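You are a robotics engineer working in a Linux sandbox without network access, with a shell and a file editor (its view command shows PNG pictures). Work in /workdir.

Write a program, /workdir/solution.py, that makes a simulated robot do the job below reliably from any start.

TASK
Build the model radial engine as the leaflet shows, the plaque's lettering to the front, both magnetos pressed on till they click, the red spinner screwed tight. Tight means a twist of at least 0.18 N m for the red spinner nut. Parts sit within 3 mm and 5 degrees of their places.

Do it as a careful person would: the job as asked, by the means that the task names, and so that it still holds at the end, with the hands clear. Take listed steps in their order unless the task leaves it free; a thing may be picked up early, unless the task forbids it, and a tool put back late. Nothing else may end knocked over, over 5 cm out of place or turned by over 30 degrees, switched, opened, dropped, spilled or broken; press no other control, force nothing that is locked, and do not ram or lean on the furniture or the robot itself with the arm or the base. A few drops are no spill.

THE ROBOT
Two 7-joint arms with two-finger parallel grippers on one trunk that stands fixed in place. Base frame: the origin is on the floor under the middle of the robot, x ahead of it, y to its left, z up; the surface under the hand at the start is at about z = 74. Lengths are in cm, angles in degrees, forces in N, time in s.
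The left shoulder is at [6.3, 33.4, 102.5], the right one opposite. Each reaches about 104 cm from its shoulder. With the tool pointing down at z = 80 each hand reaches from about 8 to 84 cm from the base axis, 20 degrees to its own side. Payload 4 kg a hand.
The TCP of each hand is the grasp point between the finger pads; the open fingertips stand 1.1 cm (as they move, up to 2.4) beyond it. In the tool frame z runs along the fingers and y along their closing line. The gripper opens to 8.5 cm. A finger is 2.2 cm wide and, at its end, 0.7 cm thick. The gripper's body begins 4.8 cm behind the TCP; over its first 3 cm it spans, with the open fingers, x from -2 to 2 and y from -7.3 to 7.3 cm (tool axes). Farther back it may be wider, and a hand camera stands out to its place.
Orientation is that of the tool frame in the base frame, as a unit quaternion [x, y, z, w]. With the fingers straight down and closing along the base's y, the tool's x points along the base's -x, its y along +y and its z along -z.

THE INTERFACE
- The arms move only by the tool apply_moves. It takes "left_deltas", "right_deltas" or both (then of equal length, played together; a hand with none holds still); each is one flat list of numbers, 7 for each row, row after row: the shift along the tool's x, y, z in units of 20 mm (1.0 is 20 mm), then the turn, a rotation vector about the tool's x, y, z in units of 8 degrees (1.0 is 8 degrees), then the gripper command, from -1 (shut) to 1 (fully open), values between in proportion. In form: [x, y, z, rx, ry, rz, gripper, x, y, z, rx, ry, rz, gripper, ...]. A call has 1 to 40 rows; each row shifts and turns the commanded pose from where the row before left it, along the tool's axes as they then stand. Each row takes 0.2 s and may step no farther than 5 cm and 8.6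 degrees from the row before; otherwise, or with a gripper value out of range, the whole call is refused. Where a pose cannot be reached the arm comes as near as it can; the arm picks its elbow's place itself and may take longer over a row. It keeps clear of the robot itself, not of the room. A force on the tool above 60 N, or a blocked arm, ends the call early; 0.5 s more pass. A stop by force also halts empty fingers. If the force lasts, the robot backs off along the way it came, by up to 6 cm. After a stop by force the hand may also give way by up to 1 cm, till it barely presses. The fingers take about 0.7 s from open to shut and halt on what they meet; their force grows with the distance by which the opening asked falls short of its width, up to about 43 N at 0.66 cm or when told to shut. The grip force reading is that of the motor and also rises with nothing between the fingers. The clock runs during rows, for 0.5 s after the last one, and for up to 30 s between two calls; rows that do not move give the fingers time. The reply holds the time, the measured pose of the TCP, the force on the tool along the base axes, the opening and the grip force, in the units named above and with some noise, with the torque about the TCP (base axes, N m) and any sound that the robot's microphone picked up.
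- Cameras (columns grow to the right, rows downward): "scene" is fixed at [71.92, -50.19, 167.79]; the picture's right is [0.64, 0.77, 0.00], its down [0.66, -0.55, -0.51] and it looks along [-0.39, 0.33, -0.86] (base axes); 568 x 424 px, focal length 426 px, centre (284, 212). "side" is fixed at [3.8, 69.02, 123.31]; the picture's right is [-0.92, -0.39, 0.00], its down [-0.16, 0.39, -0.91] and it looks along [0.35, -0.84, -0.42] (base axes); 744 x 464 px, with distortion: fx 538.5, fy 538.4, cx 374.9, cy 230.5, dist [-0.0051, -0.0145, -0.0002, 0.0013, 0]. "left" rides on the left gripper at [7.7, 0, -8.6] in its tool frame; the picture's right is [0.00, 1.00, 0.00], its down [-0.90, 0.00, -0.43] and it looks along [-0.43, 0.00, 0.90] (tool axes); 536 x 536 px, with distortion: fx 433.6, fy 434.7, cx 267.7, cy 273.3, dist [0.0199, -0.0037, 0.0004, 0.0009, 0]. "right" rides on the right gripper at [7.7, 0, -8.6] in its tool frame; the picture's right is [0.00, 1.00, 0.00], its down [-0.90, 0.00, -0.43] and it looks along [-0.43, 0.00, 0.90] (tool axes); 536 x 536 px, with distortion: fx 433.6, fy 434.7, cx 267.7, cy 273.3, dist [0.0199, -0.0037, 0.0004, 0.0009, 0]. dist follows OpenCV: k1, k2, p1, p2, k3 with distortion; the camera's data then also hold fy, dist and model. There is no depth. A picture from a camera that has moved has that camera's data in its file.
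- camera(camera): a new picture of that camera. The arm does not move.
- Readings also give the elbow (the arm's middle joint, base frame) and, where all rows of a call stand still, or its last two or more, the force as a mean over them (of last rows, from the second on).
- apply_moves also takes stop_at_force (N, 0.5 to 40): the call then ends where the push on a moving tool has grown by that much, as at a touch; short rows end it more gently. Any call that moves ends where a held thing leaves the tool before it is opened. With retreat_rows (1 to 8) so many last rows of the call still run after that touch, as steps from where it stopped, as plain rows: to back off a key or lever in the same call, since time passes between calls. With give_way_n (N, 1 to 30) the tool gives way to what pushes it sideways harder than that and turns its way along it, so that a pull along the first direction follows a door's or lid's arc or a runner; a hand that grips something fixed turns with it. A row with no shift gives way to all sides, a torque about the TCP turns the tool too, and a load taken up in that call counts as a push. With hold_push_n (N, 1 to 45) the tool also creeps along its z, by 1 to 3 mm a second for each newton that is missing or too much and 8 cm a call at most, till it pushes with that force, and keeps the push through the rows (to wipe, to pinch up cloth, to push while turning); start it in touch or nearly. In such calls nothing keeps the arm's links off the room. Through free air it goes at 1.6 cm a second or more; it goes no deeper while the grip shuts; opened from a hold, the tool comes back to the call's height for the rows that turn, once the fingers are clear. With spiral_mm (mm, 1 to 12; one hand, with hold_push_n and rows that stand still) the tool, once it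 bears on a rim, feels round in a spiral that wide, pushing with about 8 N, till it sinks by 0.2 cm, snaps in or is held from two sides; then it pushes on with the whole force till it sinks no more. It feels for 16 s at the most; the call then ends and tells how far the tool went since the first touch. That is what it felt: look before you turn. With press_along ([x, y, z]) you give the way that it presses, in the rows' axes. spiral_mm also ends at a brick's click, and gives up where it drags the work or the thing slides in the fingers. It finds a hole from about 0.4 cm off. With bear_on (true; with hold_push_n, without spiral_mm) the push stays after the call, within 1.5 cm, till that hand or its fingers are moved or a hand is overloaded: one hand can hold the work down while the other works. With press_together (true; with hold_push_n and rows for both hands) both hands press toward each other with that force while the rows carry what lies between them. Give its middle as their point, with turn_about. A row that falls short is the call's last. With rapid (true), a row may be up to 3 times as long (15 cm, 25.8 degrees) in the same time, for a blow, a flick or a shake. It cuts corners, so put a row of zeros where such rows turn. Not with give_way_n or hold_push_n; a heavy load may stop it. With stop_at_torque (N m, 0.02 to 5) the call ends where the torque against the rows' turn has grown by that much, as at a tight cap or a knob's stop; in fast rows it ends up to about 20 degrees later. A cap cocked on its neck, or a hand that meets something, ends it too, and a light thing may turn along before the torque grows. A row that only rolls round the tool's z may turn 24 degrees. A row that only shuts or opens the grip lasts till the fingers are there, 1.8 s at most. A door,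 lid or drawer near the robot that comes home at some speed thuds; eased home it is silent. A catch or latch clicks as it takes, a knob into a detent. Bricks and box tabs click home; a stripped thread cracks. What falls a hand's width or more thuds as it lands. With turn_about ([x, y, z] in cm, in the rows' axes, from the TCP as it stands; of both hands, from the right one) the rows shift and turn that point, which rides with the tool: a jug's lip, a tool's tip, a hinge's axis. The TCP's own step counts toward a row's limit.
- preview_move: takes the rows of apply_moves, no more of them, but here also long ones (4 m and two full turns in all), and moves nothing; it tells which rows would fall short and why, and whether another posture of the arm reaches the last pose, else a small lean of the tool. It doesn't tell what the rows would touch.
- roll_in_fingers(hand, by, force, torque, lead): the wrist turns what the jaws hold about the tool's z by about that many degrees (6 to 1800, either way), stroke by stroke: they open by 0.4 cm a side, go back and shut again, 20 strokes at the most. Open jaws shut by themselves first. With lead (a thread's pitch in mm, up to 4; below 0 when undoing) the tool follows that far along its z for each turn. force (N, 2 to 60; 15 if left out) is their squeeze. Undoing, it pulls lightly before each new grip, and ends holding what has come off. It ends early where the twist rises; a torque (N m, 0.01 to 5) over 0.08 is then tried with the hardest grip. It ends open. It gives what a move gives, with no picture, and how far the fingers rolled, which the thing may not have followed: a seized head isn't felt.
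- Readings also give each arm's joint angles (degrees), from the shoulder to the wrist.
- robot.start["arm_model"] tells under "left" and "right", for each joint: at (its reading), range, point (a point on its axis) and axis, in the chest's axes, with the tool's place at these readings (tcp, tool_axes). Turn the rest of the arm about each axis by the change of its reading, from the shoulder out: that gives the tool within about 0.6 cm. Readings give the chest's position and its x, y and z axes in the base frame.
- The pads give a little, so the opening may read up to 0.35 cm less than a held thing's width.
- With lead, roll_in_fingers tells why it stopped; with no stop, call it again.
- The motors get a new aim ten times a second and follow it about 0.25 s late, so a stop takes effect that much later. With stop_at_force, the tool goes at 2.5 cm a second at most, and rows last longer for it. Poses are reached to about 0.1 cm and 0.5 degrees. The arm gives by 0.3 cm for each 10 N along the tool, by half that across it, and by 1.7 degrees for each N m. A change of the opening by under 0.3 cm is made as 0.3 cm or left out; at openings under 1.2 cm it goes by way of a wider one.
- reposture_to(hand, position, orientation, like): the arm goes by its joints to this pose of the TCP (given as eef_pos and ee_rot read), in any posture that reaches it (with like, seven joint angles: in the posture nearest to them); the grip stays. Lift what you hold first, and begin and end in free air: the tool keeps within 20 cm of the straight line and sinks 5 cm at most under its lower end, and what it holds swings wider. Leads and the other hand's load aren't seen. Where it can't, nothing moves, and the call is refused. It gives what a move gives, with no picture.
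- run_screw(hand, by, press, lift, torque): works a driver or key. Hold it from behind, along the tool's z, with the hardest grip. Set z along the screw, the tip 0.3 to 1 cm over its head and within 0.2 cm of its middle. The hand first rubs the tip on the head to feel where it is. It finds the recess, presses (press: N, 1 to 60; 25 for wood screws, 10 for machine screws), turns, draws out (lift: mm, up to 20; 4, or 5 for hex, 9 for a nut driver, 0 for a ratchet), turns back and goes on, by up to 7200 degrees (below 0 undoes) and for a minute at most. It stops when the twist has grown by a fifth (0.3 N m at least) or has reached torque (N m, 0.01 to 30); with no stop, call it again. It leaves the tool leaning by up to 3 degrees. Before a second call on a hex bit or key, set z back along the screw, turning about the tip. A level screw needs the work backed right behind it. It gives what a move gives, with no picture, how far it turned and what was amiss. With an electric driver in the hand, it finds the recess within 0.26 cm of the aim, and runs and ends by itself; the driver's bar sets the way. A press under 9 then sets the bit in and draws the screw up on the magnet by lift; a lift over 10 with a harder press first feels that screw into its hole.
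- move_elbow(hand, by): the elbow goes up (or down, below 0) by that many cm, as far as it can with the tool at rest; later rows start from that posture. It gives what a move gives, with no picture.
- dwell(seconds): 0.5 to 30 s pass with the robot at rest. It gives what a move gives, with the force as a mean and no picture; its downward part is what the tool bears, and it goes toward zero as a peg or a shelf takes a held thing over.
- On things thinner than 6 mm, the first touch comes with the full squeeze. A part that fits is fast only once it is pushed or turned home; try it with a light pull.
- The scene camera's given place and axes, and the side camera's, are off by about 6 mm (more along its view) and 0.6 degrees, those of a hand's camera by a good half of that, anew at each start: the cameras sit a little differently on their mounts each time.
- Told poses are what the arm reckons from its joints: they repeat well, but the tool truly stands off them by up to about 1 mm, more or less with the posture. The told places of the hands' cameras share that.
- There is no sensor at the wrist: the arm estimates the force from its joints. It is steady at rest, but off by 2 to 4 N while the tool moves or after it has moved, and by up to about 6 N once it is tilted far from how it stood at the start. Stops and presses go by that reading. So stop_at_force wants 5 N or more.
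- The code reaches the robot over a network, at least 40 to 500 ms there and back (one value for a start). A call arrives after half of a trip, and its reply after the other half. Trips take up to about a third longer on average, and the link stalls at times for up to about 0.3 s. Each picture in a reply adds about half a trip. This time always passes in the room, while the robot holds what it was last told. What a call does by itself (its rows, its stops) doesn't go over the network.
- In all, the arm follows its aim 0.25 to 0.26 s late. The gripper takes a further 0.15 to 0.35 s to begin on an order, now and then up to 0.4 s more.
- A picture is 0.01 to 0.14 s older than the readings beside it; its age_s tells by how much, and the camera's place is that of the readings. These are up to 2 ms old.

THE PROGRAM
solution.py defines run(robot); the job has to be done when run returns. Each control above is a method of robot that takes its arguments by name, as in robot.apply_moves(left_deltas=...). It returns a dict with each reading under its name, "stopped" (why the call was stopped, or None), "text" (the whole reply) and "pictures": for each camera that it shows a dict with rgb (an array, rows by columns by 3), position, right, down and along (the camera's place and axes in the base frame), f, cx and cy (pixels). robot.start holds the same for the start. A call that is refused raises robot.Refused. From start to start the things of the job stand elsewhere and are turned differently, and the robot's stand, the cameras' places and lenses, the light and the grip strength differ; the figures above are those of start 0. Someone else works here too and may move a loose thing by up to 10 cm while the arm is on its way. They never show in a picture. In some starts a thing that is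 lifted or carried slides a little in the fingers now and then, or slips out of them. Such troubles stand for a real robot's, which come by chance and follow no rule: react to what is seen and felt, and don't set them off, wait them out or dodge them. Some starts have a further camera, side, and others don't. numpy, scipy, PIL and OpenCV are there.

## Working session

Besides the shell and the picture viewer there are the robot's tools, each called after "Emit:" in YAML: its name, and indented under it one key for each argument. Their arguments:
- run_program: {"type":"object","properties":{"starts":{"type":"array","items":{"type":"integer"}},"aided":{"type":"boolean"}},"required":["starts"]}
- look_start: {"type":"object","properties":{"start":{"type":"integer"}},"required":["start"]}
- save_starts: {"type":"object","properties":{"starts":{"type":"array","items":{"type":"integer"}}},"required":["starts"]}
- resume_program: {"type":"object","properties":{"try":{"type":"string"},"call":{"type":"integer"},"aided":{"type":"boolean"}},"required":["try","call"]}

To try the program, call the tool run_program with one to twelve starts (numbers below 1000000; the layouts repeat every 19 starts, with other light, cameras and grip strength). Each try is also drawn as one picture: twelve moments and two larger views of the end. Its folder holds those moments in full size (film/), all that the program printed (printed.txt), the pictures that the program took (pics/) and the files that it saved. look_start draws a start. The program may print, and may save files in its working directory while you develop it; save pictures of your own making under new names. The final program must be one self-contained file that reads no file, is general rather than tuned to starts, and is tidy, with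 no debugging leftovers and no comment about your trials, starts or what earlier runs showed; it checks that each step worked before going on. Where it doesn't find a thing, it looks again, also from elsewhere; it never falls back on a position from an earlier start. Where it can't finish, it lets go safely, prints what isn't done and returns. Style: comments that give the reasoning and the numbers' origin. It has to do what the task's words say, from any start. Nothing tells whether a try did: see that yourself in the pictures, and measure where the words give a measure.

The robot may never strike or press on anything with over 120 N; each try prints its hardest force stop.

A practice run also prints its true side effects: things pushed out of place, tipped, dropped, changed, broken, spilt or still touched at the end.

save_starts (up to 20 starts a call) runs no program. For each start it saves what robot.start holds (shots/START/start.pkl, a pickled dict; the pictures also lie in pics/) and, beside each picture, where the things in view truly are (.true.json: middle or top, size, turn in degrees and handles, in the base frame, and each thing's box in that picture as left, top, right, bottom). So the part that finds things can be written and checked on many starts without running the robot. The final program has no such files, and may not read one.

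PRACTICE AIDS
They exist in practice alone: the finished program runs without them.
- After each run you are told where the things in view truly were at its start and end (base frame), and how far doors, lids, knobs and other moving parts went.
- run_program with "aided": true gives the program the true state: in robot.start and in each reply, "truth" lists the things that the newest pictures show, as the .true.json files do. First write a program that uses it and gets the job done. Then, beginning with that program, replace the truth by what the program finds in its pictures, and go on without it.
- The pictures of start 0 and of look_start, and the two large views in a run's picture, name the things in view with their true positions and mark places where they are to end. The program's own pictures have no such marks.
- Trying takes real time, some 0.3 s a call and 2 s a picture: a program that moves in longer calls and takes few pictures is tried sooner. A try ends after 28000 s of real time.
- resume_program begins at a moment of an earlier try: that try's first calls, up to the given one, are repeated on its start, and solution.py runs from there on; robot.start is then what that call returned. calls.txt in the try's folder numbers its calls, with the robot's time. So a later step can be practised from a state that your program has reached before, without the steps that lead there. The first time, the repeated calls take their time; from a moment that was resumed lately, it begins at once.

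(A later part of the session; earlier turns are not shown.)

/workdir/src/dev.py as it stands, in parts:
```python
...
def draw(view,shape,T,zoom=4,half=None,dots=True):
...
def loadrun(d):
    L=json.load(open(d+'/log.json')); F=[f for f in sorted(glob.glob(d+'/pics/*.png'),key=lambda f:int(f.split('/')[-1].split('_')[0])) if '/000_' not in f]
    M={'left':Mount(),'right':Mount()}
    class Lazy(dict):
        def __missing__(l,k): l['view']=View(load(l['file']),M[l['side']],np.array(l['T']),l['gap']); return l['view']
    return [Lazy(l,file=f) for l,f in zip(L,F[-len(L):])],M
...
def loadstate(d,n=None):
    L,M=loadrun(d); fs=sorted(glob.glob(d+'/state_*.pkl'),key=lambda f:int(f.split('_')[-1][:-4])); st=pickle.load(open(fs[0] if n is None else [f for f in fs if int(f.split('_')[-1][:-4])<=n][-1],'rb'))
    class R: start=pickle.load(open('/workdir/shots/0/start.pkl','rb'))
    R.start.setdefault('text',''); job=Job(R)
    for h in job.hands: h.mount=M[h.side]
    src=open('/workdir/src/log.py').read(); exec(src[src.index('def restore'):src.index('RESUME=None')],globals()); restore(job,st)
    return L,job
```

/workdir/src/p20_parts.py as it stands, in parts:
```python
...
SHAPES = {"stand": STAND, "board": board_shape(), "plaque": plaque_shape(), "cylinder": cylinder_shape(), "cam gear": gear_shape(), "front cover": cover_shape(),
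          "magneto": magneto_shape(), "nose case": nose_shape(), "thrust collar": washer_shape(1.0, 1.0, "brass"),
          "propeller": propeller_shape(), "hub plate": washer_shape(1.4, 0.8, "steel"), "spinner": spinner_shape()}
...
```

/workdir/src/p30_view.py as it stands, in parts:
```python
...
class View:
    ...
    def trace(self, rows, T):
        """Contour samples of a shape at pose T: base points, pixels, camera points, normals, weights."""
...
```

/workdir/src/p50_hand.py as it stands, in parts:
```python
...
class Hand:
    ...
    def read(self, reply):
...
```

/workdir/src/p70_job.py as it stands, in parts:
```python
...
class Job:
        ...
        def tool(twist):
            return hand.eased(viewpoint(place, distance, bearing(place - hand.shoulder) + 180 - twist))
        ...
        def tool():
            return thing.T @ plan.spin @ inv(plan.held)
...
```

```bash
cd /workdir; cat > /tmp/t.sh <<'E'
#!/bin/bash
# usage: t.sh run from to
awk -v a=$2 -v b=$3 '$1>=a && $1<=b' /workdir/runs/$1/trace.txt | grep -v -e 'reposture_to $' -e 'pic [0-9]* look_at' -e ' examine ' -e '^[0-9]* [0-9]*s     pick ' | sed -e 's/  */ /g' -e 's/\[ /[/g' -e 's/-0\. /0 /g' -e 's/ 0\. / 0 /g' -e 's/measure_//' -e 's/apply_moves //' -e 's/^\([0-9]*\) [0-9]*s/\1/' | cut -c1-${4:-150}
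E
chmod +x /tmp/t.sh; /tmp/t.sh 017_start40 290 400 | grep -v -e 'stand 0' 
```

```text
290 pic 82 pick
291 feel pick False left [0.01 0.03 -0.01] F [-1.6 0.3 -0.6] gap 3.32
295 pic 83 bring
295 carried 0.35/247 [0 -0.01 0 0.01 -0.77 -0.07]
295 carried 0.50/223 [0.46 -0.01 -0.06 0.71 4.43 -0.5 ]
298 pic 84 insert
298 carried 0.10/223 [0 0 0. 0 -0.08 0.12]
298 carried 0.13/193 [0.1 0 -0.04 -0.7 11.28 0.65]
300 < stopped in row 4 (left hand): force
300 feel insert True left [0. -0.05 1.16] F [-1.7 0.2 0.2] gap 2.28
302 pic 85 insert
302 carried 0.12/223 [0 0 0. 0.04 -0.1 -0.05]
302 carried 0.12/224 [0.35 0 0.5 -0.63 0.49 -0.22]
304 < stopped in row 6 (left hand): force
304 feel insert True left [0.18 -0.2 0.81] F [3. -0.1 -3.6] gap 2.28
306 pic 86 insert
306 carried 0.13/223 [-0.01 0 0 0.01 0.05 -0.09]
306 carried 0.16/235 [0.4 0 0.55 0.83 -4.27 -1.99]
308 < stopped in row 4 (left hand): force
308 feel insert True left [0.02 -0.04 1.18] F [-2.4 0.9 -0.5] gap 2.28
310 pic 87 insert
310 carried 0.09/223 [-0.01 0.01 0 -0.04 -0.09 0.03]
310 carried 0.12/238 [0.39 0 0.52 0.05 -2.03 0.51]
312 feel insert False left [0.09 -0.1 0.02] F [2.8 -1.1 -0.4] gap 2.28
313 pic 88 insert
313 carried 0.04/223 [0. 0 0 -0.03 0.01 0.11]
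313 carried 0.08/240 [0.54 0.11 0.73 0.68 -1.46 1.26]
314 < stopped in row 8 (left hand): force
314 feel insert True left [0.06 -0.1 0.84] F [0.6 -0.4 -5.5] gap 2.28
315 < stopped in row 4 (left hand): force
315 feel insert True left [0.06 -0.1 0.83] F [2.8 -2. -2.9] gap 2.28
316 feel insert False left [0.06 -0.12 0.52] F [1.5 -1.4 7.1] gap 2.28
316 PRINT cylinder: it sticks 0.4 cm above its seat
317 feel recover False left [0. 0 -0.45] F [-2.1 1.8 -2.7] gap 2.28
321 pic 89 set_down
321 carried 0.40/232 [-0.01 0 0. -0.06 -0.86 0.27]
321 carried 0.56/237 [0.29 0.01 0.65 -0.29 -0.59 0.25]
322 feel set_down False left [0.06 0.01 0.11] F [-0.9 0.2 1.5] gap 2.28
324 STEP cylinder real 1310 wait 1047
324 plan cylinder [50.57 1.01 75.37] tilt 0 left c0.9 w2.6 lean 12>11 held [2.35 0 2.1 ] seat [2.81 -1.35]
329 identify 0.53/706 [-0.03 0.04 -0.03] tilt 0 h -0.04
329 plan cylinder [50.52 1.06 75.34] tilt 0 left c0.9 w2.6 lean 12>11 held [2.35 0 2.1 ] seat [2.81 -1.35]
333 pic 92 pick
334 feel pick False left [0.06 -0.06 -0.05] F [-2.5 1.1 -2.3] gap 3.35
339 pic 93 bring
339 carried 0.19/281 [0. 0.01 0 0.1 -0.06 -0.3 ]
339 carried 0.53/270 [0.38 -0.02 0.14 -0.55 1.1 -0.39]
342 pic 94 insert
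342 carried 0.42/270 [0. 0 0 0.06 -0.09 0 ]
342 carried 0.47/255 [0.43 -0.01 0.12 0.83 4.67 0.43]
344 feel insert False left [-0.1 0.01 0.03] F [-0.3 1.5 -0.8] gap 2.28
345 pic 95 insert
345 carried 0.39/270 [0 0 0. 0.02 0 0.06]
345 carried 0.41/276 [0.11 -0.01 0.83 0.24 -2.16 0.23]
346 < stopped in row 10 (left hand): force
346 feel insert True left [-0.08 0 0.45] F [-2.2 -0.1 -0.7] gap 2.28
347 < stopped in row 3 (left hand): force
347 feel insert True left [-0.08 0 0.45] F [-2.8 -0.3 -1.1] gap 2.28
348 < stopped in row 3 (left hand): force
348 feel insert True left [-0.08 0 0.44] F [-3. -0.3 -1. ] gap 2.28
348 PRINT cylinder: it sticks 0.3 cm above its seat
349 feel recover False left [0.05 0.12 0.04] F [-0.8 -1.1 -1.2] gap 2.28
354 pic 96 set_down
354 carried 0.45/270 [0. 0 0. -0.11 -0.01 0.15]
354 carried 0.48/256 [0.41 0.01 0.15 -0.06 4.36 0.11]
355 feel set_down False left [0.09 -0.03 0.27] F [-1.1 1.3 0.3] gap 2.28
357 STEP cylinder real 1462 wait 1196
357 plan cylinder [50.6 0.98 75.52] tilt 0 left c0.9 w2.6 lean 12>11 held [2.35 0 2.1 ] seat [2.81 -1.35]
362 identify 0.52/703 [-0.01 -0.01 -0.22] tilt 0 h -0.07
362 plan cylinder [50.58 0.96 75.31] tilt 0 left c0.9 w2.6 lean 12>11 held [2.35 0 2.1 ] seat [2.81 -1.35]
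366 pic 99 pick
367 feel pick False left [0 -0.06 -0.01] F [-0.6 1.5 -1.7] gap 3.4
372 pic 100 bring
372 carried 0.17/288 [-0.02 0.01 0 0.12 0.4 0.44]
372 carried 0.54/288 [0.38 -0.01 0.26 0 0.48 -0.1 ]
375 pic 101 insert
375 carried 0.43/289 [0. -0.01 0 -0.07 -0.07 -0.24]
375 carried 0.46/290 [0.4 -0.01 0.4 -0.42 -0.02 -0.33]
377 feel insert False left [-0.07 0.04 0.03] F [-1.4 0.5 -1.5] gap 2.52
378 pic 102 insert
378 carried 0.43/288 [-0.01 -0.01 0 -0.08 0.38 -0.21]
378 carried 0.43/290 [0.31 0 0.53 0.06 -0.84 0.01]
379 < stopped in row 10 (left hand): force
379 feel insert True left [-0.16 0.07 0.26] F [-2.3 -1.2 -2.3] gap 2.28
382 pic 103 check_seated
382 check_seated 0.48/325 [0. 0.01 0 -0.06 0.46 0.1 ]
382 STEP cylinder real 1543 wait 1273
382 plan cylinder [24.49 47.18 75.94] tilt 22 left c3.2 w2.6 lean -13>-36 held [1.94 0 0.49] RELAY cylinder [50.5 1. 75.36] tilt 0
387 identify 0.57/680 [0.03 0.06 -0.05] tilt 23 h -0.07
387 plan cylinder [24.52 47.24 75.89] tilt 23 left c3.2 w2.6 lean -12>-36 held [1.94 0 0.49] RELAY cylinder [50.5 1. 75.36] tilt 0
392 pic 106 pick
393 feel pick False left [0.02 0.01 0 ] F [0.8 0.1 -1.2] gap 3.35
399 pic 107 set_down
399 carried 0.49/157 [-0.03 -0.01 -0.02 0.09 -0.54 -0.03]
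399 carried 0.56/154 [0.42 0 0.35 -0.1 -0.4 -0.47]
400 feel set_down False left [-0.03 0.03 0.13] F [-2.2 3.2 2.1] gap 2.28
```

```bash
cd /workdir; grep -h -e PRINT runs/017_start19/trace.txt | cut -c1-100; echo; grep -h -e PRINT runs/017_start41/trace.txt | cut -c1-100; echo; grep -h -e PRINT runs/017_start39/trace.txt | cut -c1-100; cat runs/017_start19/calls.txt | sed -n 1,6p | cut -c1-300
```

```text
81 236s PRINT plaque: it slipped out of the fingers
185 537s PRINT cylinder: it sticks 0.3 cm above its seat
310 893s PRINT cylinder: it is not on its seat
336 967s PRINT cylinder: it sticks 1.3 cm above its seat
406 1198s PRINT cylinder: it slipped out of the fingers
425 1256s PRINT cylinder: it is no longer where it was
440 1308s PRINT cylinder: it slipped out of the fingers
562 1674s PRINT cylinder: it is no longer where it was
621 1846s PRINT cylinder: it is not to be seen

154 396s PRINT cylinder: it slipped out of the fingers
208 538s PRINT cylinder: it sticks 0.2 cm above its seat
377 985s PRINT cam gear: it sticks 0.5 cm above its seat
504 1293s PRINT magneto: it sticks 0.3 cm above its seat
537 1384s PRINT magneto: it slipped out of the fingers
577 1474s PRINT magneto: it sticks 0.3 cm above its seat
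607 1554s PRINT magneto: it sticks 0.4 cm above its seat
704 1766s PRINT magneto: it is not to be seen

161 309s PRINT plaque: it does not go in
208 450s PRINT cylinder: it is no longer where it was
235 524s PRINT cylinder: it sticks 1.4 cm above its seat
417 1020s PRINT cylinder: it sticks 1.3 cm above its seat
503 1228s PRINT cylinder: it is no longer where it was
522 1285s PRINT cylinder: it is no longer where it was
641 1627s PRINT cam gear: it sticks 0.4 cm above its seat
742 1891s PRINT magneto: it sticks 0.3 cm above its seat
778 1982s PRINT magneto: it sticks 0.2 cm above its seat
825 2084s PRINT magneto: it sticks 0.3 cm above its seat
872 2185s PRINT magneto: it sticks 0.4 cm above its seat
907 2274s PRINT magneto: it sticks 0.4 cm above its seat
1004 2439s PRINT magneto: it does not go in
1050 2541s PRINT magneto: it sticks 0.3 cm above its seat
1096 2641s PRINT magneto: it sticks 0.3 cm above its seat
1126 2721s PRINT magneto: it sticks 0.3 cm above its seat
1184 2836s PRINT magneto: it does not click
1231 2940s PRINT magneto: it sticks 0.2 cm above its seat
1265 3026s PRINT magneto: it sticks 0.3 cm above its seat
1 8.3 s apply_moves
2 11.4 s apply_moves
3 11.9 s camera
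4 14.3 s apply_moves
5 14.7 s camera
6 17.3 s apply_moves
```

```bash
cd /workdir; cat > /tmp/a.py <<'E'
exec(open('/workdir/src/dev.py').read())
L,job=loadstate('/workdir/runs/017_start40')
ims=[]
T0=np.array(L[29]['carried'][1])
for i in (29,30,31,33,35,36):
    l=L[i]; v=l['view']
    ims.append(draw(v,SHAPES['plaque'],v.tool@T0,zoom=500,half=150))
cv2.imwrite('/workdir/v/a.png',np.vstack([np.hstack(ims[:3]),np.hstack(ims[3:])])[...,::-1])
E
OMP_NUM_THREADS=1 python3 /tmp/a.py
```

```text
(no output)
```

View /workdir/v/a.png

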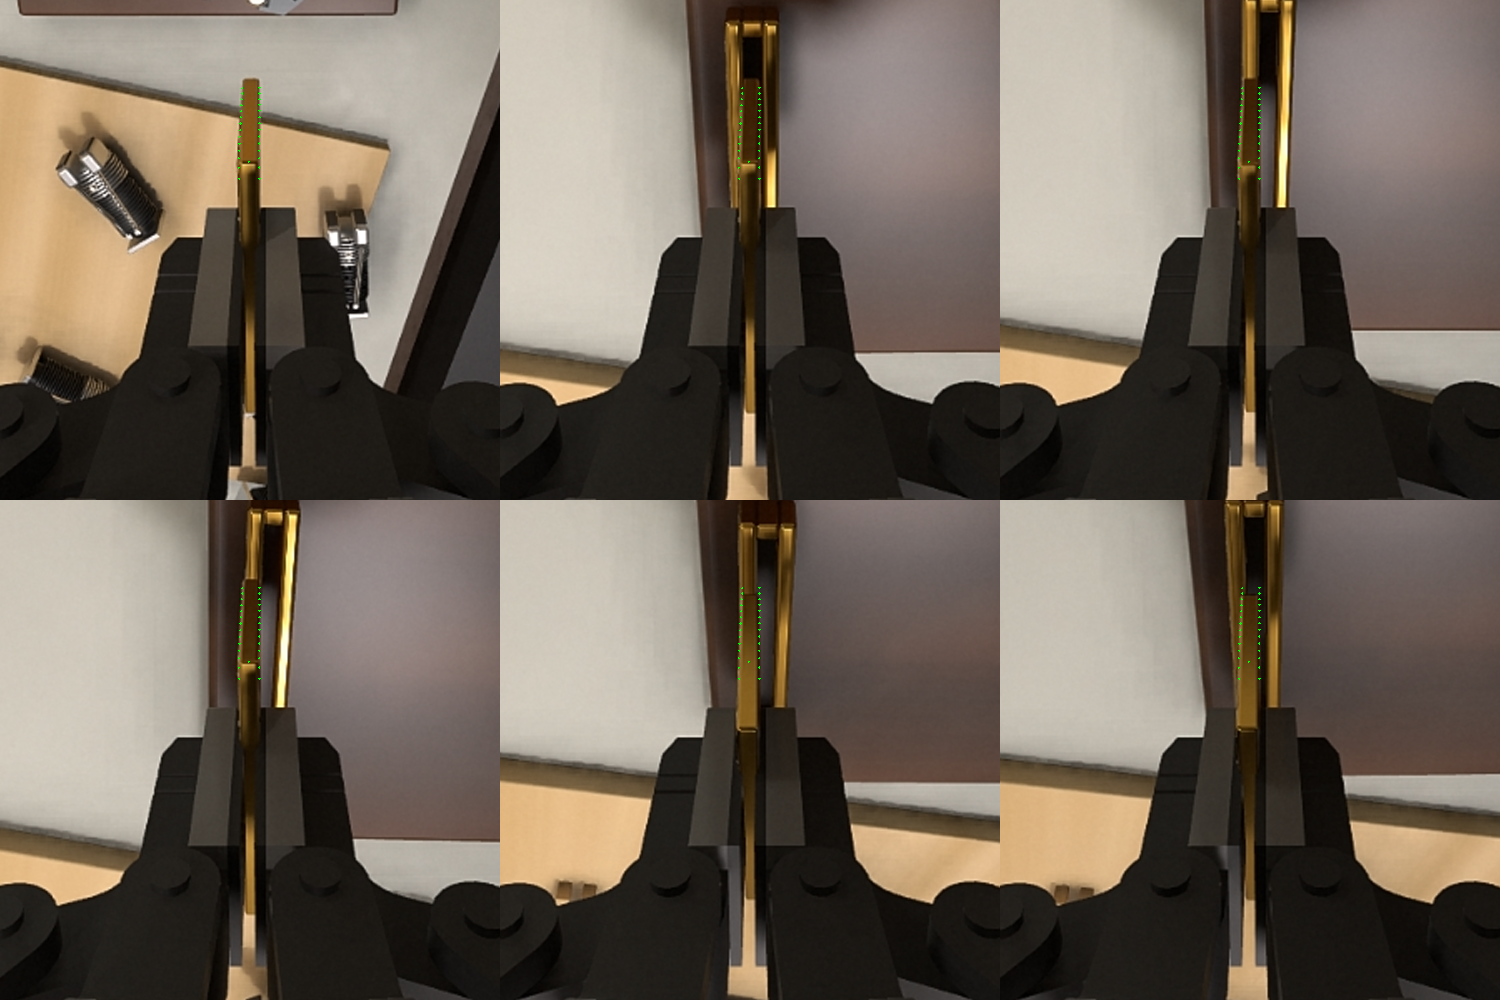

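```bash
cd /workdir; /tmp/t.sh 017_start19 76 215 130 | grep -v -e 'stand 0' -e identify -e 'pic [0-9]* pick' -e 'feel pick False' | awk '!/ plan / || !(p++%2)'
```

```text
81 < stopped in row 6 (right hand): the held thing left the tool; the commanded pose is now the measured one
81 PRINT plaque: it slipped out of the fingers
83 feel recover False left [-0.04 -0.01 -0.01] F [-2. -1.2 -1.7] gap 1.28
83 STEP plaque real 415 wait 252
94 found plaque 0.43
94 STEP plaque real 444 wait 279
94 plan plaque [47.07 8.96 76.32] tilt 1 right c2.5 w5.6 lean -7>-5 held [0.18 0 2.87] seat [10.08 0 ]
104 lettering 0.028963963
104 lettering 0.0076193614
113 pic 38 bring
113 carried 0.54/56 [0. 0 0. -0.02 -0.02 0.02]
113 carried 0.75/55 [0.88 0 0.5 0.1 7.49 0.11]
117 pic 39 insert
117 carried 0.58/55 [0. 0 0. -0.09 0.04 0.11]
117 carried 0.75/56 [0.41 0 0.62 -0.01 4.33 -0.03]
119 feel insert False left [0.13 0.03 0.27] F [-0.7 2.5 4.1] gap 5.6
120 feel insert False left [0.1 0.05 -0.12] F [1.8 3.5 2.7] gap 5.6
123 pic 40 check_seated
123 check_seated 0.25/100 [0.11 0.09 0 0.02 0 -0.41]
130 check_seated 0.40/260 [-0.11 -0.02 0.2 0.26 2.02 -0.05]
130 STEP cylinder real 595 wait 425
130 plan cylinder [38.84 11.48 76.29] tilt 1 left c1.1 w2.6 lean 12>11 held [2.35 0 2.1 ] seat [0.69 3.04]
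146 pic 47 bring
146 carried 0.39/289 [0 0.01 -0.01 -0.01 0.83 0.04]
146 carried 0.45/289 [0.46 0 0.29 -0.02 0.03 -0.03]
149 pic 48 insert
149 carried 0.45/290 [0 0.01 -0.01 0 -0.5 0.1 ]
149 carried 0.46/289 [0.47 0 0.31 -0.35 0.53 -0.28]
151 feel insert False left [0.01 -0.04 0.01] F [-0.9 0.1 0.7] gap 2.52
152 pic 49 insert
152 carried 0.41/290 [0 0 0 -0.03 -0.1 -0.05]
152 carried 0.40/290 [0.23 0 0.62 -0.49 -1.64 -0.3 ]
153 feel insert False left [0.02 0 0.21] F [-2.9 1.9 3.9] gap 2.52
156 pic 50 check_seated
156 check_seated 0.40/323 [0.01 -0.04 0 -0.04 0.63 0.06]
156 STEP cylinder real 687 wait 511
156 plan cylinder [29.01 15.25 76.32] tilt 0 left c1.7 w2.6 lean 12>11 held [2.35 0 2.1 ] seat [2.81 1.35]
171 pic 54 bring
171 carried 0.40/289 [0.01 -0.01 0 0.2 0.28 -0.28]
171 carried 0.48/288 [0.5 0.01 0.26 -0.14 0.94 0.05]
174 pic 55 insert
174 carried 0.45/289 [0.01 0 0.01 -0.01 -0.16 0.04]
174 carried 0.47/275 [0.47 0 0.04 0.23 4.15 0.08]
176 feel insert False left [-0.05 0.02 -0.01] F [-1. -2.3 -1.5] gap 2.52
177 pic 56 insert
177 carried 0.26/289 [0.02 -0.01 0.01 -0.19 -0.33 -0.02]
177 carried 0.46/267 [0.38 0.01 -0.08 -0.16 7.35 -0.12]
179 pic 57 insert
179 carried 0.41/267 [0. 0 0 0.09 0.06 0.03]
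179 carried 0.51/264 [0.53 0 0.22 -0.11 1.01 -0.09]
181 feel insert False left [-0.06 -0.04 0.02] F [-2. -1.5 0.2] gap 2.56
182 pic 58 insert
182 carried 0.05/264 [0 -0.02 0 0 -0.01 0.05]
182 carried 0.08/283 [0.5 -0.04 0.73 0.25 -0.87 -1.61]
183 < stopped in row 7 (left hand): force
183 feel insert True left [-0.09 -0.04 1.34] F [-2.8 -0.5 0.1] gap 2.56
184 < stopped in row 7 (left hand): force
184 feel insert True left [-0.18 -0.13 0.72] F [0.3 0.7 1.2] gap 2.56
185 < stopped in row 4 (left hand): force
185 feel insert True left [-0.28 -0.25 0.39] F [-0.2 0.5 0.9] gap 2.56
185 PRINT cylinder: it sticks 0.3 cm above its seat
186 feel recover False left [-0.05 0.03 -0.08] F [-0.4 -1.2 -2.4] gap 2.56
190 pic 59 set_down
190 carried 0.01/264 [-0.02 0 -0.01 -0.07 0.29 0.12]
190 carried 0.02/277 [-0.1 0 1.1 0.15 -0.35 0.88]
191 < stopped in row 10 (left hand): force
191 feel set_down True left [0.07 0.01 1.02] F [0.5 0.1 -1. ] gap 2.56
193 STEP cylinder real 812 wait 630
193 plan cylinder [35.33 13.01 77.18] tilt 0 left c1.2 w2.6 lean 11>11 held [2.35 0 2.1 ] seat [2.81 1.35]
207 pic 63 bring
207 carried 0.13/290 [0 0 0 0.1 0.25 -0.09]
207 carried 0.43/293 [0.42 0 0.6 -0.27 -1.61 -0.12]
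210 pic 64 insert
210 carried 0.43/294 [0.01 0 0 0.06 -0.07 0.12]
210 carried 0.44/294 [0.41 0 0.39 0.27 0.11 0.22]
212 feel insert False left [-0.06 -0.02 0 ] F [1. 0.7 -1. ] gap 2.56
213 pic 65 insert
213 carried 0.44/293 [-0.02 0.01 0 0.09 0.11 0.16]
213 carried 0.44/291 [0.49 0 0.28 0.36 1.33 0.19]
214 feel insert False left [-0.03 -0.03 0.22] F [-0.6 1.6 3.3] gap 2.56
```

```bash
cd /workdir; grep -h -B4 -e 'slipped out' runs/017_start*/trace.txt | cut -c1-260
```

```text
78 229s     pick 0.73/111 [-0.    0.02  0.   -0.4   0.16 -0.47]
78 229s     pick 0.62/534 [ 0.    0.   -0.   -0.    0.01 -0.38]
79 232s     feel pick False left [-0.06  0.03 -0.05] F [-2.  -0.2  1.4] gap 1.28
81 236s   < apply_moves stopped in row 6 (right hand): the held thing left the tool; the commanded pose is now the measured one
81 236s PRINT plaque: it slipped out of the fingers
--
402 1188s     pick 0.55/323 [ 0.03  0.06  0.   -0.24  0.56 -0.32]
402 1188s     pick 0.49/1266 [ 0.02  0.03  0.   -0.02  0.08  0.05]
403 1192s     feel pick False left [ 0.   -0.02 -0.06] F [ 0.2 -1.7  0.3] gap 3.4
406 1198s   < apply_moves stopped in row 5 (right hand): the held thing left the tool; the commanded pose is now the measured one
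406 1198s PRINT cylinder: it slipped out of the fingers
--
436 1299s     pick 0.32/297 [-0.02  0.   -0.   -1.09 -0.    0.56]
436 1299s     pick 0.35/982 [-0.02 -0.01 -0.   -0.02 -0.08  0.35]
437 1302s     feel pick False left [-0.03  0.03  0.  ] F [ 1.4 -0.1 -0.3] gap 6.84
440 1308s   < apply_moves stopped in row 5 (left hand): the held thing left the tool; the commanded pose is now the measured one
440 1308s PRINT cylinder: it slipped out of the fingers
--
151 390s     pick 0.51/313 [-0.02 -0.01  0.    0.11 -0.25  0.13]
151 390s     pick 0.52/1312 [-0.01 -0.01 -0.    0.   -0.01  0.07]
152 393s     feel pick False left [ 0.07 -0.01 -0.04] F [0.7 0.  0.5] gap 3.36
154 396s   < apply_moves stopped in row 6 (left hand): the held thing left the tool; the commanded pose is now the measured one
154 396s PRINT cylinder: it slipped out of the fingers
--
536 1380s     measure_carried 0.42/48 [-0.    0.    0.    0.06 -0.11  0.  ]
536 1380s     measure_carried 0.45/48 [ 0.33 -0.    0.53  0.29  0.    0.04]
536 1380s  big stand ['0.06 [85.64  9.3 ]']
537 1384s   < apply_moves heard: thud | stopped in row 15 (right hand): the held thing left the tool; the commanded pose is now the measured one
537 1384s PRINT magneto: it slipped out of the fingers
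```

```bash
cd /workdir; for r in 19 41 39; do echo == $r; grep -e 'STEP' -e 'pic [0-9]* bring' -e 'pic [0-9]* set_down' -A2 runs/017_start$r/trace.txt | awk '/STEP/{n=$4} /pic [0-9]* (bring|set_down)/{p=$4; getline a; getline b; sub(/.*carried /,"",a); sub(/ .*/,"",a); sub(/.*carried /,"",b); gsub(/  */," ",b); print n,p,a,b}' | head -24; done; /tmp/t.sh 017_start41 360 420 130 | grep -v -e identify -e 'pic [0-9]* pick' -e 'feel pick False'
```

```text
== 19
plaque 38 0.54/56 0.75/55 [0.88 0. 0.5 0.1 7.49 0.11]
cylinder 47 0.39/289 0.45/289 [ 0.46 0. 0.29 -0.02 0.03 -0.03]
cylinder 54 0.40/289 0.48/288 [ 0.5 0.01 0.26 -0.14 0.94 0.05]
cylinder 59 0.01/264 0.02/277 [-0.1 0. 1.1 0.15 -0.35 0.88]
cylinder 63 0.13/290 0.43/293 [ 0.42 0. 0.6 -0.27 -1.61 -0.12]
cylinder 70 0.28/288 0.44/288 [ 0.38 0.02 0.58 0.27 -2.19 0.56]
cylinder 77 0.42/289 0.43/289 [ 0.38 0.01 0.47 0.35 -0.27 0.36]
cylinder 84 0.43/291 0.50/288 [0.49 0.02 0.24 0.65 0.07 0.52]
cylinder 96 0.52/265 0.57/261 [ 0.46 -0.01 0.29 -0.31 0.49 -0.32]
cylinder 99 0.41/272 0.58/268 [0.35 0. 0.46 0.47 1.65 0.07]
cylinder 103 0.48/288 0.50/288 [0.43 0.03 0.34 0.33 0.17 0.55]
cylinder 110 0.45/223 0.49/234 [ 0.25 -0.01 0.52 -0.33 -1.76 -0.58]
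cylinder 130 0.41/239 0.43/239 [ 0.39 0. 0.41 -0.63 0.08 -0.2 ]
cylinder 134 0.43/290 0.45/282 [0.48 0. 0. 0.35 4.61 0.28]
== 41
plaque 29 0.43/39 0.58/39 [ 0.29 0. 0.44 0.08 -0.49 -0.04]
cylinder 35 0.39/293 0.47/290 [0.51 0.01 0.22 0.79 0.92 0.68]
cylinder 42 0.45/288 0.48/288 [ 0.46 0.01 0.29 -0.3 0.15 0.06]
cylinder 52 0.43/288 0.48/288 [ 0.47 0.01 0.25 -0.65 -0.03 -0.16]
cylinder 59 0.26/283 0.46/259 [ 0.43 0.02 -0.15 -0.19 6.25 0.73]
cylinder 63 0.54/271 0.58/261 [ 0.46 0.01 0.05 -0.01 4.34 0.18]
cylinder 67 0.29/281 0.55/271 [0.34 0.02 0.19 0.03 2.8 0.07]
cylinder 74 0.38/289 0.45/288 [0.5 0.03 0.26 0.35 0.86 0.47]
cylinder 81 0.46/293 0.48/292 [ 0.44 -0. 0.33 0.4 0.07 0.26]
cylinder 92 0.18/243 0.56/237 [0.41 0. 0.21 0.04 1.21 0.18]
cam 105 0.30/145 0.59/143 [ 0.64 -0. 0.11 -0.04 -2.22 0.25]
cam 107 0.54/143 0.59/143 [ 0.23 0. 0.59 -0.19 -0.14 -0.31]
cam 111 0.55/148 0.60/148 [ 0.54 0.01 0.22 -0.13 -0.4 -0.1 ]
front 117 0.44/282 0.51/281 [ 0.54 0.03 0.29 -0.36 0.35 -0.3 ]
magneto 123 0.37/49 0.53/49 [ 0.56 0.01 0.07 0.59 -3.07 0.04]
magneto 136 0.12/47 0.45/46 [ 0.36 0.04 0.3 0.66 -3.72 -0.22]
magneto 140 0.38/48 0.53/48 [ 0.55 0.01 0.11 0.16 -3.01 0.04]
magneto 142 0.53/48 0.53/48 [ 0.41 -0. 0.38 0.24 -0.17 0.04]
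magneto 149 0.35/46 0.51/46 [ 0.55 0.01 0.1 0.18 -3.08 0.04]
magneto 157 0.46/44 0.52/45 [ 0.45 0. 0.28 -0.19 -2.58 -0.03]
magneto 159 0.47/44 0.52/45 [ 0.45 0. 0.28 -0.1 -2.54 -0.01]
magneto 163 0.34/48 0.53/48 [ 0.52 0.02 0.13 -0.36 -3.26 -0.01]
magneto 165 0.35/48 0.53/49 [ 0.34 -0. 0.43 0.33 -3.27 0.06]
magneto 169 0.37/48 0.51/48 [ 0.56 0. 0.06 0.6 -3.23 0.05]
== 39
plaque 29 0.58/38 0.70/38 [ 0.55 -0. 0.18 -0.21 1.54 0.1 ]
plaque 48 0.19/32 0.27/33 [ 0.32 -0. 0.93 0.28 1.16 -0.44]
plaque 54 0.61/38 0.71/39 [ 0.54 -0. 0.22 -0.3 1.22 0.18]
cylinder 63 0.48/260 0.56/253 [ 0.52 -0.01 0.12 -0.07 1.92 -0.21]
cylinder 66 0.11/253 0.57/226 [ 0.32 -0.01 -0.01 -0.8 5.14 0.11]
cylinder 70 0.44/291 0.43/291 [ 0.38 0.01 0.44 -0.29 0.27 -0.1 ]
cylinder 77 0.51/255 0.58/251 [ 0.45 0.04 0.28 0.16 0.28 -0.54]
cylinder 84 0.40/292 0.46/292 [ 0.5 0.02 0.27 -0.21 0.98 0.1 ]
cylinder 90 0.38/289 0.43/290 [0.42 0.02 0.37 0.74 0.26 0.87]
cylinder 97 0.46/289 0.51/289 [0.46 0. 0.29 0.85 0.05 0.46]
cylinder 104 0.50/232 0.51/237 [ 0.27 -0.02 0.53 -0.16 -0.72 -0.31]
cylinder 108 0.44/255 0.55/251 [ 0.48 -0.02 0.21 0.24 0.73 -0.28]
cylinder 112 0.12/253 0.61/226 [ 0.37 0.01 -0.11 -0.25 5.97 0.47]
cylinder 116 0.26/245 0.52/238 [ 0.41 -0.02 0.21 -0.19 1.79 -0.16]
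cylinder 171 0.51/262 0.55/259 [ 0.53 -0.01 0.22 0.64 0.74 0.05]
cam 181 0.40/145 0.55/143 [ 0.6 0.01 0.09 0.15 -0.17 0.24]
cam 183 0.57/143 0.57/143 [ 0.41 -0. 0.39 0.08 -0.06 0.14]
cam 187 0.51/145 0.56/146 [ 0.55 0.01 0.21 0.05 -0.42 0.09]
front 196 0.45/287 0.49/284 [ 0.54 -0.01 0.29 0.45 0.11 0.3 ]
magneto 202 0.31/48 0.38/46 [ 0.58 0.01 0.02 -0.06 -2.26 0.03]
magneto 208 0.39/46 0.47/47 [ 0.4 0. 0.32 0.22 -4.52 -0.04]
magneto 212 0.18/48 0.37/46 [ 0.6 0. 0.07 0.22 -1.73 -0.07]
magneto 215 0.37/46 0.47/47 [ 0.4 0. 0.31 0.13 -4.68 -0.11]
magneto 219 0.29/49 0.44/48 [ 0.57 0. -0.03 -0.37 -6.17 0.12]
360 plan cam gear [59. -28.52 75.72] tilt 0 right c1.8 w3.8 lean 29>29 held [-0.81 0 2.55] seat [0. 0.]
369 pic 105 bring
369 carried 0.30/145 [0.01 0.01 0.01 0.11 -0.38 0.06]
369 carried 0.59/143 [0.64 0 0.11 -0.04 -2.22 0.25]
369 stand 0.63/505 [-0.11 0.04 -0.01 0 0. -0.02]
372 pic 106 insert
372 carried 0.53/143 [0 0 0 -0.07 -0.01 -0.05]
372 carried 0.59/143 [0.24 0 0.58 -0.12 0.05 -0.18]
372 stand 0.62/771 [0 0.01 -0.03 0 0. 0.18]
374 feel insert False left [0.02 0.06 0.13] F [-2.9 2.1 1.8] gap 3.68
375 < stopped in row 37 (right hand): force
375 feel insert True left [0. 0.06 0.65] F [-0.2 0.2 2.3] gap 3.68
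376 < stopped in row 4 (right hand): force
376 feel insert True left [0. 0.06 0.65] F [-0.2 0.1 2.6] gap 3.68
377 < stopped in row 4 (right hand): force
377 feel insert True left [0. 0.05 0.64] F [-0.5 0.1 2.6] gap 3.68
377 PRINT cam gear: it sticks 0.5 cm above its seat
378 feel recover False left [0.07 -0.09 0.07] F [-2. -1. -0.5] gap 3.68
381 SHORT travel [0.3 0.04 -0.07 0.15 0.23 -0.05] [-14.4, 55.3, -4.3, 74.4, -27.6, 68.6, 130.7]
382 pic 107 set_down
382 carried 0.54/143 [0 0 0 0 -0.12 0 ]
382 carried 0.59/143 [0.23 0 0.59 -0.19 -0.14 -0.31]
383 < stopped in row 13 (right hand): force
383 feel set_down True left [0.03 -0.05 0.48] F [0.3 0 2.1] gap 3.68
385 STEP cam gear real 1487 wait 1254
385 plan cam gear [59.03 -28.62 76.1 ] tilt 0 right c1.8 w3.8 lean 29>29 held [-0.81 0 2.55] seat [0. 0.]
390 plan cam gear [59.04 -28.66 75.69] tilt 0 right c1.8 w3.8 lean 30>29 held [-0.81 0 2.55] seat [0. 0.]
401 pic 111 bring
401 carried 0.55/148 [-0.01 0.01 -0.01 -0.02 0.13 -0.01]
401 carried 0.60/148 [0.54 0.01 0.22 -0.13 -0.4 -0.1 ]
401 stand 0.65/496 [0.02 -0.01 -0.01 0 0. -0.16]
404 pic 112 insert
404 carried 0.50/148 [0 0.01 -0.01 0.04 -0.12 0.02]
404 carried 0.53/147 [0.5 0 0.27 -0.08 -0.21 -0.15]
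404 stand 0.63/784 [-0.01 0.02 -0.03 0 0. 0.1 ]
406 feel insert False left [0.01 0.02 -0.04] F [-0.5 0.2 3.3] gap 3.76
407 feel insert False left [0.01 0.05 0.26] F [-3.5 -0.5 6.4] gap 3.76
410 pic 113 check_seated
410 check_seated 0.27/159 [0.05 0.01 0 0 0.02 0.07]
410 STEP front cover real 1581 wait 1339
410 plan front cover [58.94 -19.51 76.36] tilt 0 right c1.0 w7.2 lean 30>29 held [-0.58 0 2.06] seat [0. 0.]
415 plan front cover [58.92 -19.53 76.34] tilt 0 right c1.0 w7.2 lean 29>29 held [-0.58 0 2.06] seat [0. 0.]
```

```bash
cd /workdir; t() { awk -v a=$2 -v b=$3 '$1>=a && $1<=b' runs/$1/trace.txt | grep -v 'reposture_to $' | sed -e 's/  */ /g' | cut -c1-160; echo; }; t 017_start39 186 222 | grep -v -e measure_ -e feel; t 017_start39 478 545 | grep -e plan -e identify -e found -e PRINT -e 'pick 0' -e 'pic .* pick' -e set_down;  t 017_start19 296 310 | grep -v measure_stand; t 017_start19 395 470 | grep -e plan -e identify -e found -e PRINT -e 'pick 0' -e 'pic .* pick'; t 017_start19 545 566 | grep -e plan -e identify -e found -e PRINT -e 'pick 0' -e 'pic '
```

```text
189 389s pic 54 bring
192 399s pic 55 insert
198 409s pic 56 check_seated
198 409s check_seated 0.46/106 [-0.01 -0.24 -0. 0. -0.26 1.44]
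198 409s STEP cylinder real 708 wait 534
198 409s plan cylinder [25.62 37.77 76.16] tilt 14 left c2.8 w2.6 lean -20>-6 held [2.39 0. 1.35] seat [0.69 3.04]
202 426s pic 57 look_at
204 429s pic 58 look_at
204 429s identify 0.56/666 [ 0. 0.08 -0.04] tilt 14 h 0.05
204 429s plan cylinder [25.62 37.85 76.12] tilt 14 left c2.9 w2.6 lean -20>-6 held [2.39 0. 1.35] seat [0.69 3.04]
208 450s pic 59 pick
208 450s pick 0.04/313 [ 0.03 -0.01 -0.01 0.1 -0.02 0.08]
208 450s PRINT cylinder: it is no longer where it was
211 462s STEP cylinder real 765 wait 582
211 462s plan cylinder [34.23 32.34 76.31] tilt 0 left c1.2 w2.6 lean -6>-6 held [2.39 0. 1.35] seat [0.69 3.04]
215 476s pic 60 look_at
217 479s pic 61 look_at
217 479s identify 0.52/693 [ 0.06 -0.01 0.04] tilt 0 h 0.07
217 479s examine 0.53/684 [ 0.01 -0. -0.03 0. 0. -0.09]
217 479s plan cylinder [34.27 32.33 76.35] tilt 0 left c1.2 w2.6 lean -5>-6 held [2.39 0. 1.35] seat [0.69 3.04]
221 495s pic 62 pick
221 495s pick 0.56/313 [-0.03 -0.02 0.01 -0.01 0.19 0.02]
221 495s pick 0.53/1298 [-0.01 -0.01 -0. 0.02 0.08 -0.12]

487 1166s found cylinder 0.00
496 1186s found cylinder 0.31 0.28
496 1186s plan cylinder [44.15 -6.12 77.24] tilt 16 right c9.8 w6.0 lean 53>65 held [-0.27 -3. 1.92] aside RELAY cylinder [27.75 5.5 75.36] tilt 0
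503 1228s identify 0.10/658 [-0.04 -0.02 0.25] tilt 21 h 0.05
503 1228s PRINT cylinder: it is no longer where it was
514 1251s found cylinder 0.35 0.32
514 1251s plan cylinder [20.18 3.7 75.68] tilt 132 left c2.0 w6.0 lean 24>-18 held [ 0.29 -3. 1. ] RELAY cylinder [35.25 16. 76.17] tilt 89
522 1285s identify 0.09/443 [-0.92 -1.09 -0.22] tilt 178 h 0.08
522 1285s PRINT cylinder: it is no longer where it was
533 1311s found cylinder 0.14 0.15
545 1349s found cylinder 0.17 0.17
296 869s feel insert False left [-0.02 0.03 -0.03] F [-0.5 0. -0.3] gap 2.56
297 869s pic 88 insert
297 869s measure_carried 0.03/259 [-0. -0. -0. -0.04 -0.2 0.01]
297 869s measure_carried 0.08/246 [ 0.52 0.11 -0.21 -0.35 2.43 0.13]
298 873s < apply_moves stopped in row 9 (left hand): force
298 873s feel insert True left [-0.17 0.03 0.78] F [-1.9 0.9 -0.8] gap 2.56
299 874s < apply_moves stopped in row 4 (left hand): force
299 874s feel insert True left [-0.23 0.02 0.54] F [-1. 0.4 -0.8] gap 2.56
300 876s < apply_moves stopped in row 4 (left hand): force
300 876s feel insert True left [-0.33 0.03 0.3 ] F [ 0.1 -0.4 -0.1] gap 2.56
303 880s pic 89 check_seated
303 880s check_seated 0.06/316 [-0.1 0.04 0. 0.09 -0.12 -0.04]
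306 885s pic 90 look_at
308 889s pic 91 look_at
310 893s pic 92 look_at
310 893s check_seated 0.12/1031 [ 0. 0.22 0.15 0.56 -1.26 9.61]
310 893s PRINT cylinder: it is not on its seat

397 1165s identify 0.55/643 [ 0.04 -0.03 0. ] tilt 0 h 0.02
397 1165s plan cylinder [29.31 4.02 76.29] tilt 0 right c1.0 w2.6 lean 11>11 held [2.35 0. 2.1 ] seat [-1.95 -2.44]
402 1188s pic 113 pick
402 1188s pick 0.55/323 [ 0.03 0.06 0. -0.24 0.56 -0.32]
402 1188s pick 0.49/1266 [ 0.02 0.03 0. -0.02 0.08 0.05]
406 1198s PRINT cylinder: it slipped out of the fingers
419 1230s found cylinder 0.50 0.28
419 1230s plan cylinder [ 29.3 -16.96 77.73] tilt 9 left c2.5 w6.0 lean 23>29 held [-0.15 3. 1.35] RELAY cylinder [38.25 16. 76.26] tilt 0
425 1256s identify 0.06/681 [ 0.13 -0.05 -0.31] tilt 7 h -0.04
425 1256s PRINT cylinder: it is no longer where it was
427 1264s plan cylinder [32.97 6.92 76.27] tilt 179 left c3.0 w6.0 lean -47>42 held [-0.22 3. 1.44] RELAY cylinder [29.25 4. 76.17] tilt 89
432 1279s identify 0.43/408 [-0.01 -0. 0.05] tilt 179 h 0.06
432 1279s plan cylinder [32.96 6.92 76.32] tilt 179 left c3.0 w6.0 lean -48>42 held [-0.22 3. 1.44] RELAY cylinder [29.25 4. 76.17] tilt 89
436 1299s pic 122 pick
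436 1299s pick 0.32/297 [-0.02 0. -0. -1.09 -0. 0.56]
436 1299s pick 0.35/982 [-0.02 -0.01 -0. -0.02 -0.08 0.35]
440 1308s PRINT cylinder: it slipped out of the fingers
451 1330s found cylinder 0.44
451 1330s plan cylinder [41.7 -1.09 75.36] tilt 90 right c3.1 w6.0 lean -43>48 held [0.38 3. 1.84] RELAY cylinder [29.25 4. 76.26] tilt 0
458 1361s identify 0.44/698 [ 0.05 -0.03 -0.07] tilt 90 h 0.02
458 1361s plan cylinder [41.75 -1.12 75.29] tilt 90 right c3.1 w6.0 lean -42>48 held [0.38 3. 1.84] RELAY cylinder [29.25 4. 76.26] tilt 0
462 1380s pic 129 pick
462 1380s pick 0.41/330 [-0. 0.01 -0.01 0.06 -0.32 -0.12]
462 1380s pick 0.42/1344 [-0. 0. -0. -0. -0.17 -0.02]
546 1630s pic 156 sweep
548 1633s pic 157 sweep
551 1640s pic 158 sweep
553 1643s pic 159 sweep
555 1646s pic 160 sweep
557 1649s pic 161 sweep
557 1649s found cylinder 0.28 0.21
557 1649s plan cylinder [ 67.02 -28.02 75.84] tilt 129 right c5.0 w6.0 lean 21>-18 held [ 0.29 -3. 1. ] RELAY cylinder [29.25 4. 76.17] tilt 89
560 1670s pic 162 look_at
562 1674s pic 163 look_at
562 1674s identify 0.12/693 [ 1.71 -1.76 -0.48] tilt 5 h -0.02
562 1674s PRINT cylinder: it is no longer where it was
```

```bash
cd /workdir; t() { awk -v a=$2 -v b=$3 '$1>=a && $1<=b' runs/$1/trace.txt | grep -v 'reposture_to $' | sed -e 's/  */ /g' | cut -c1-160; echo; }; t 017_start39 545 590 | grep -e plan -e identify -e found -e PRINT;  t 017_start40 445 470 | grep -e 'pic' -e check -e feel -e 'stand'; t 017_start41 525 537 | grep -e pic -e stand; cat > /tmp/a.py <<'E'
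exec(open('/workdir/src/dev.py').read())
def P(run,i):
    L,M=loadrun('/workdir/runs/'+run); return cv2.resize(cv2.imread(L[i]['file']),(400,400),interpolation=cv2.INTER_AREA)
ims=[P('017_start39',58),P('017_start39',59),P('017_start39',56),P('017_start19',88),P('017_start19',89),P('017_start19',91),P('017_start19',122),P('017_start41',141)]
cv2.imwrite('/workdir/v/a.png',np.vstack([np.hstack(ims[:4]),np.hstack(ims[4:])]))
E
OMP_NUM_THREADS=1 python3 /tmp/a.py
```

```text
545 1349s found cylinder 0.17 0.17
556 1390s found cylinder 0.17 0.27
566 1422s found cylinder 0.18 0.27
584 1460s found cylinder 0.58 0.25
584 1460s plan cylinder [28.96 46.28 75.38] tilt 0 left c4.6 w2.6 lean -5>-6 held [2.39 0. 1.35] seat [-1.95 -2.44]
590 1487s identify 0.59/670 [0.03 0.02 0. ] tilt 0 h 0.01
590 1487s plan cylinder [28.98 46.3 75.38] tilt 0 left c4.6 w2.6 lean -5>-6 held [2.39 0. 1.35] seat [-1.95 -2.44]
448 1198s pic 119 bring
448 1198s measure_stand 0.63/477 [-0.15 -0.01 0. -0. -0. -0.22]
451 1202s pic 120 insert
451 1202s measure_stand 0.57/774 [ 0.01 0.01 0.01 0. -0. 0.09]
453 1207s feel insert False left [-0.02 0.05 -0.03] F [-2.2 1.2 1.2] gap 3.76
454 1215s feel insert False left [-0.04 0.05 0.28] F [-4. 4.6 3.8] gap 3.76
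457 1219s pic 121 check_seated
457 1219s check_seated 0.21/159 [-0.03 0.01 0. 0.03 0.01 0. ]
460 1225s pic 122 look_at
462 1228s pic 123 look_at
464 1232s pic 124 look_at
464 1232s measure_stand 0.46/1638 [ 0. 0.03 0.06 -0. -0. -0.11]
464 1232s check_seated 0.23/442 [-0.02 0.07 0.03 0.76 0.01 1.64]
466 1237s feel recover False left [-0.06 0.01 0.03] F [ 0.2 -0.2 -1.4] gap 8.53
526 1356s pic 140 bring
526 1356s measure_stand 0.15/643 [ 0.13 0.11 -0. -0. 0. 0.27]
528 1360s pic 141 find_stand
528 1360s big stand ['0.25 [58.39 -4.97]']
530 1366s pic 142 bring
530 1366s measure_stand 0.13/630 [-0.05 -0.01 0. -0. 0. -0.4 ]
532 1371s pic 143 find_stand
532 1371s big stand ['0.07 [57.21 -8.62]']
534 1375s pic 144 find_stand
534 1375s big stand ['0.10 [59.65 -3.95]']
536 1380s pic 145 find_stand
536 1380s big stand ['0.06 [85.64 9.3 ]']
```

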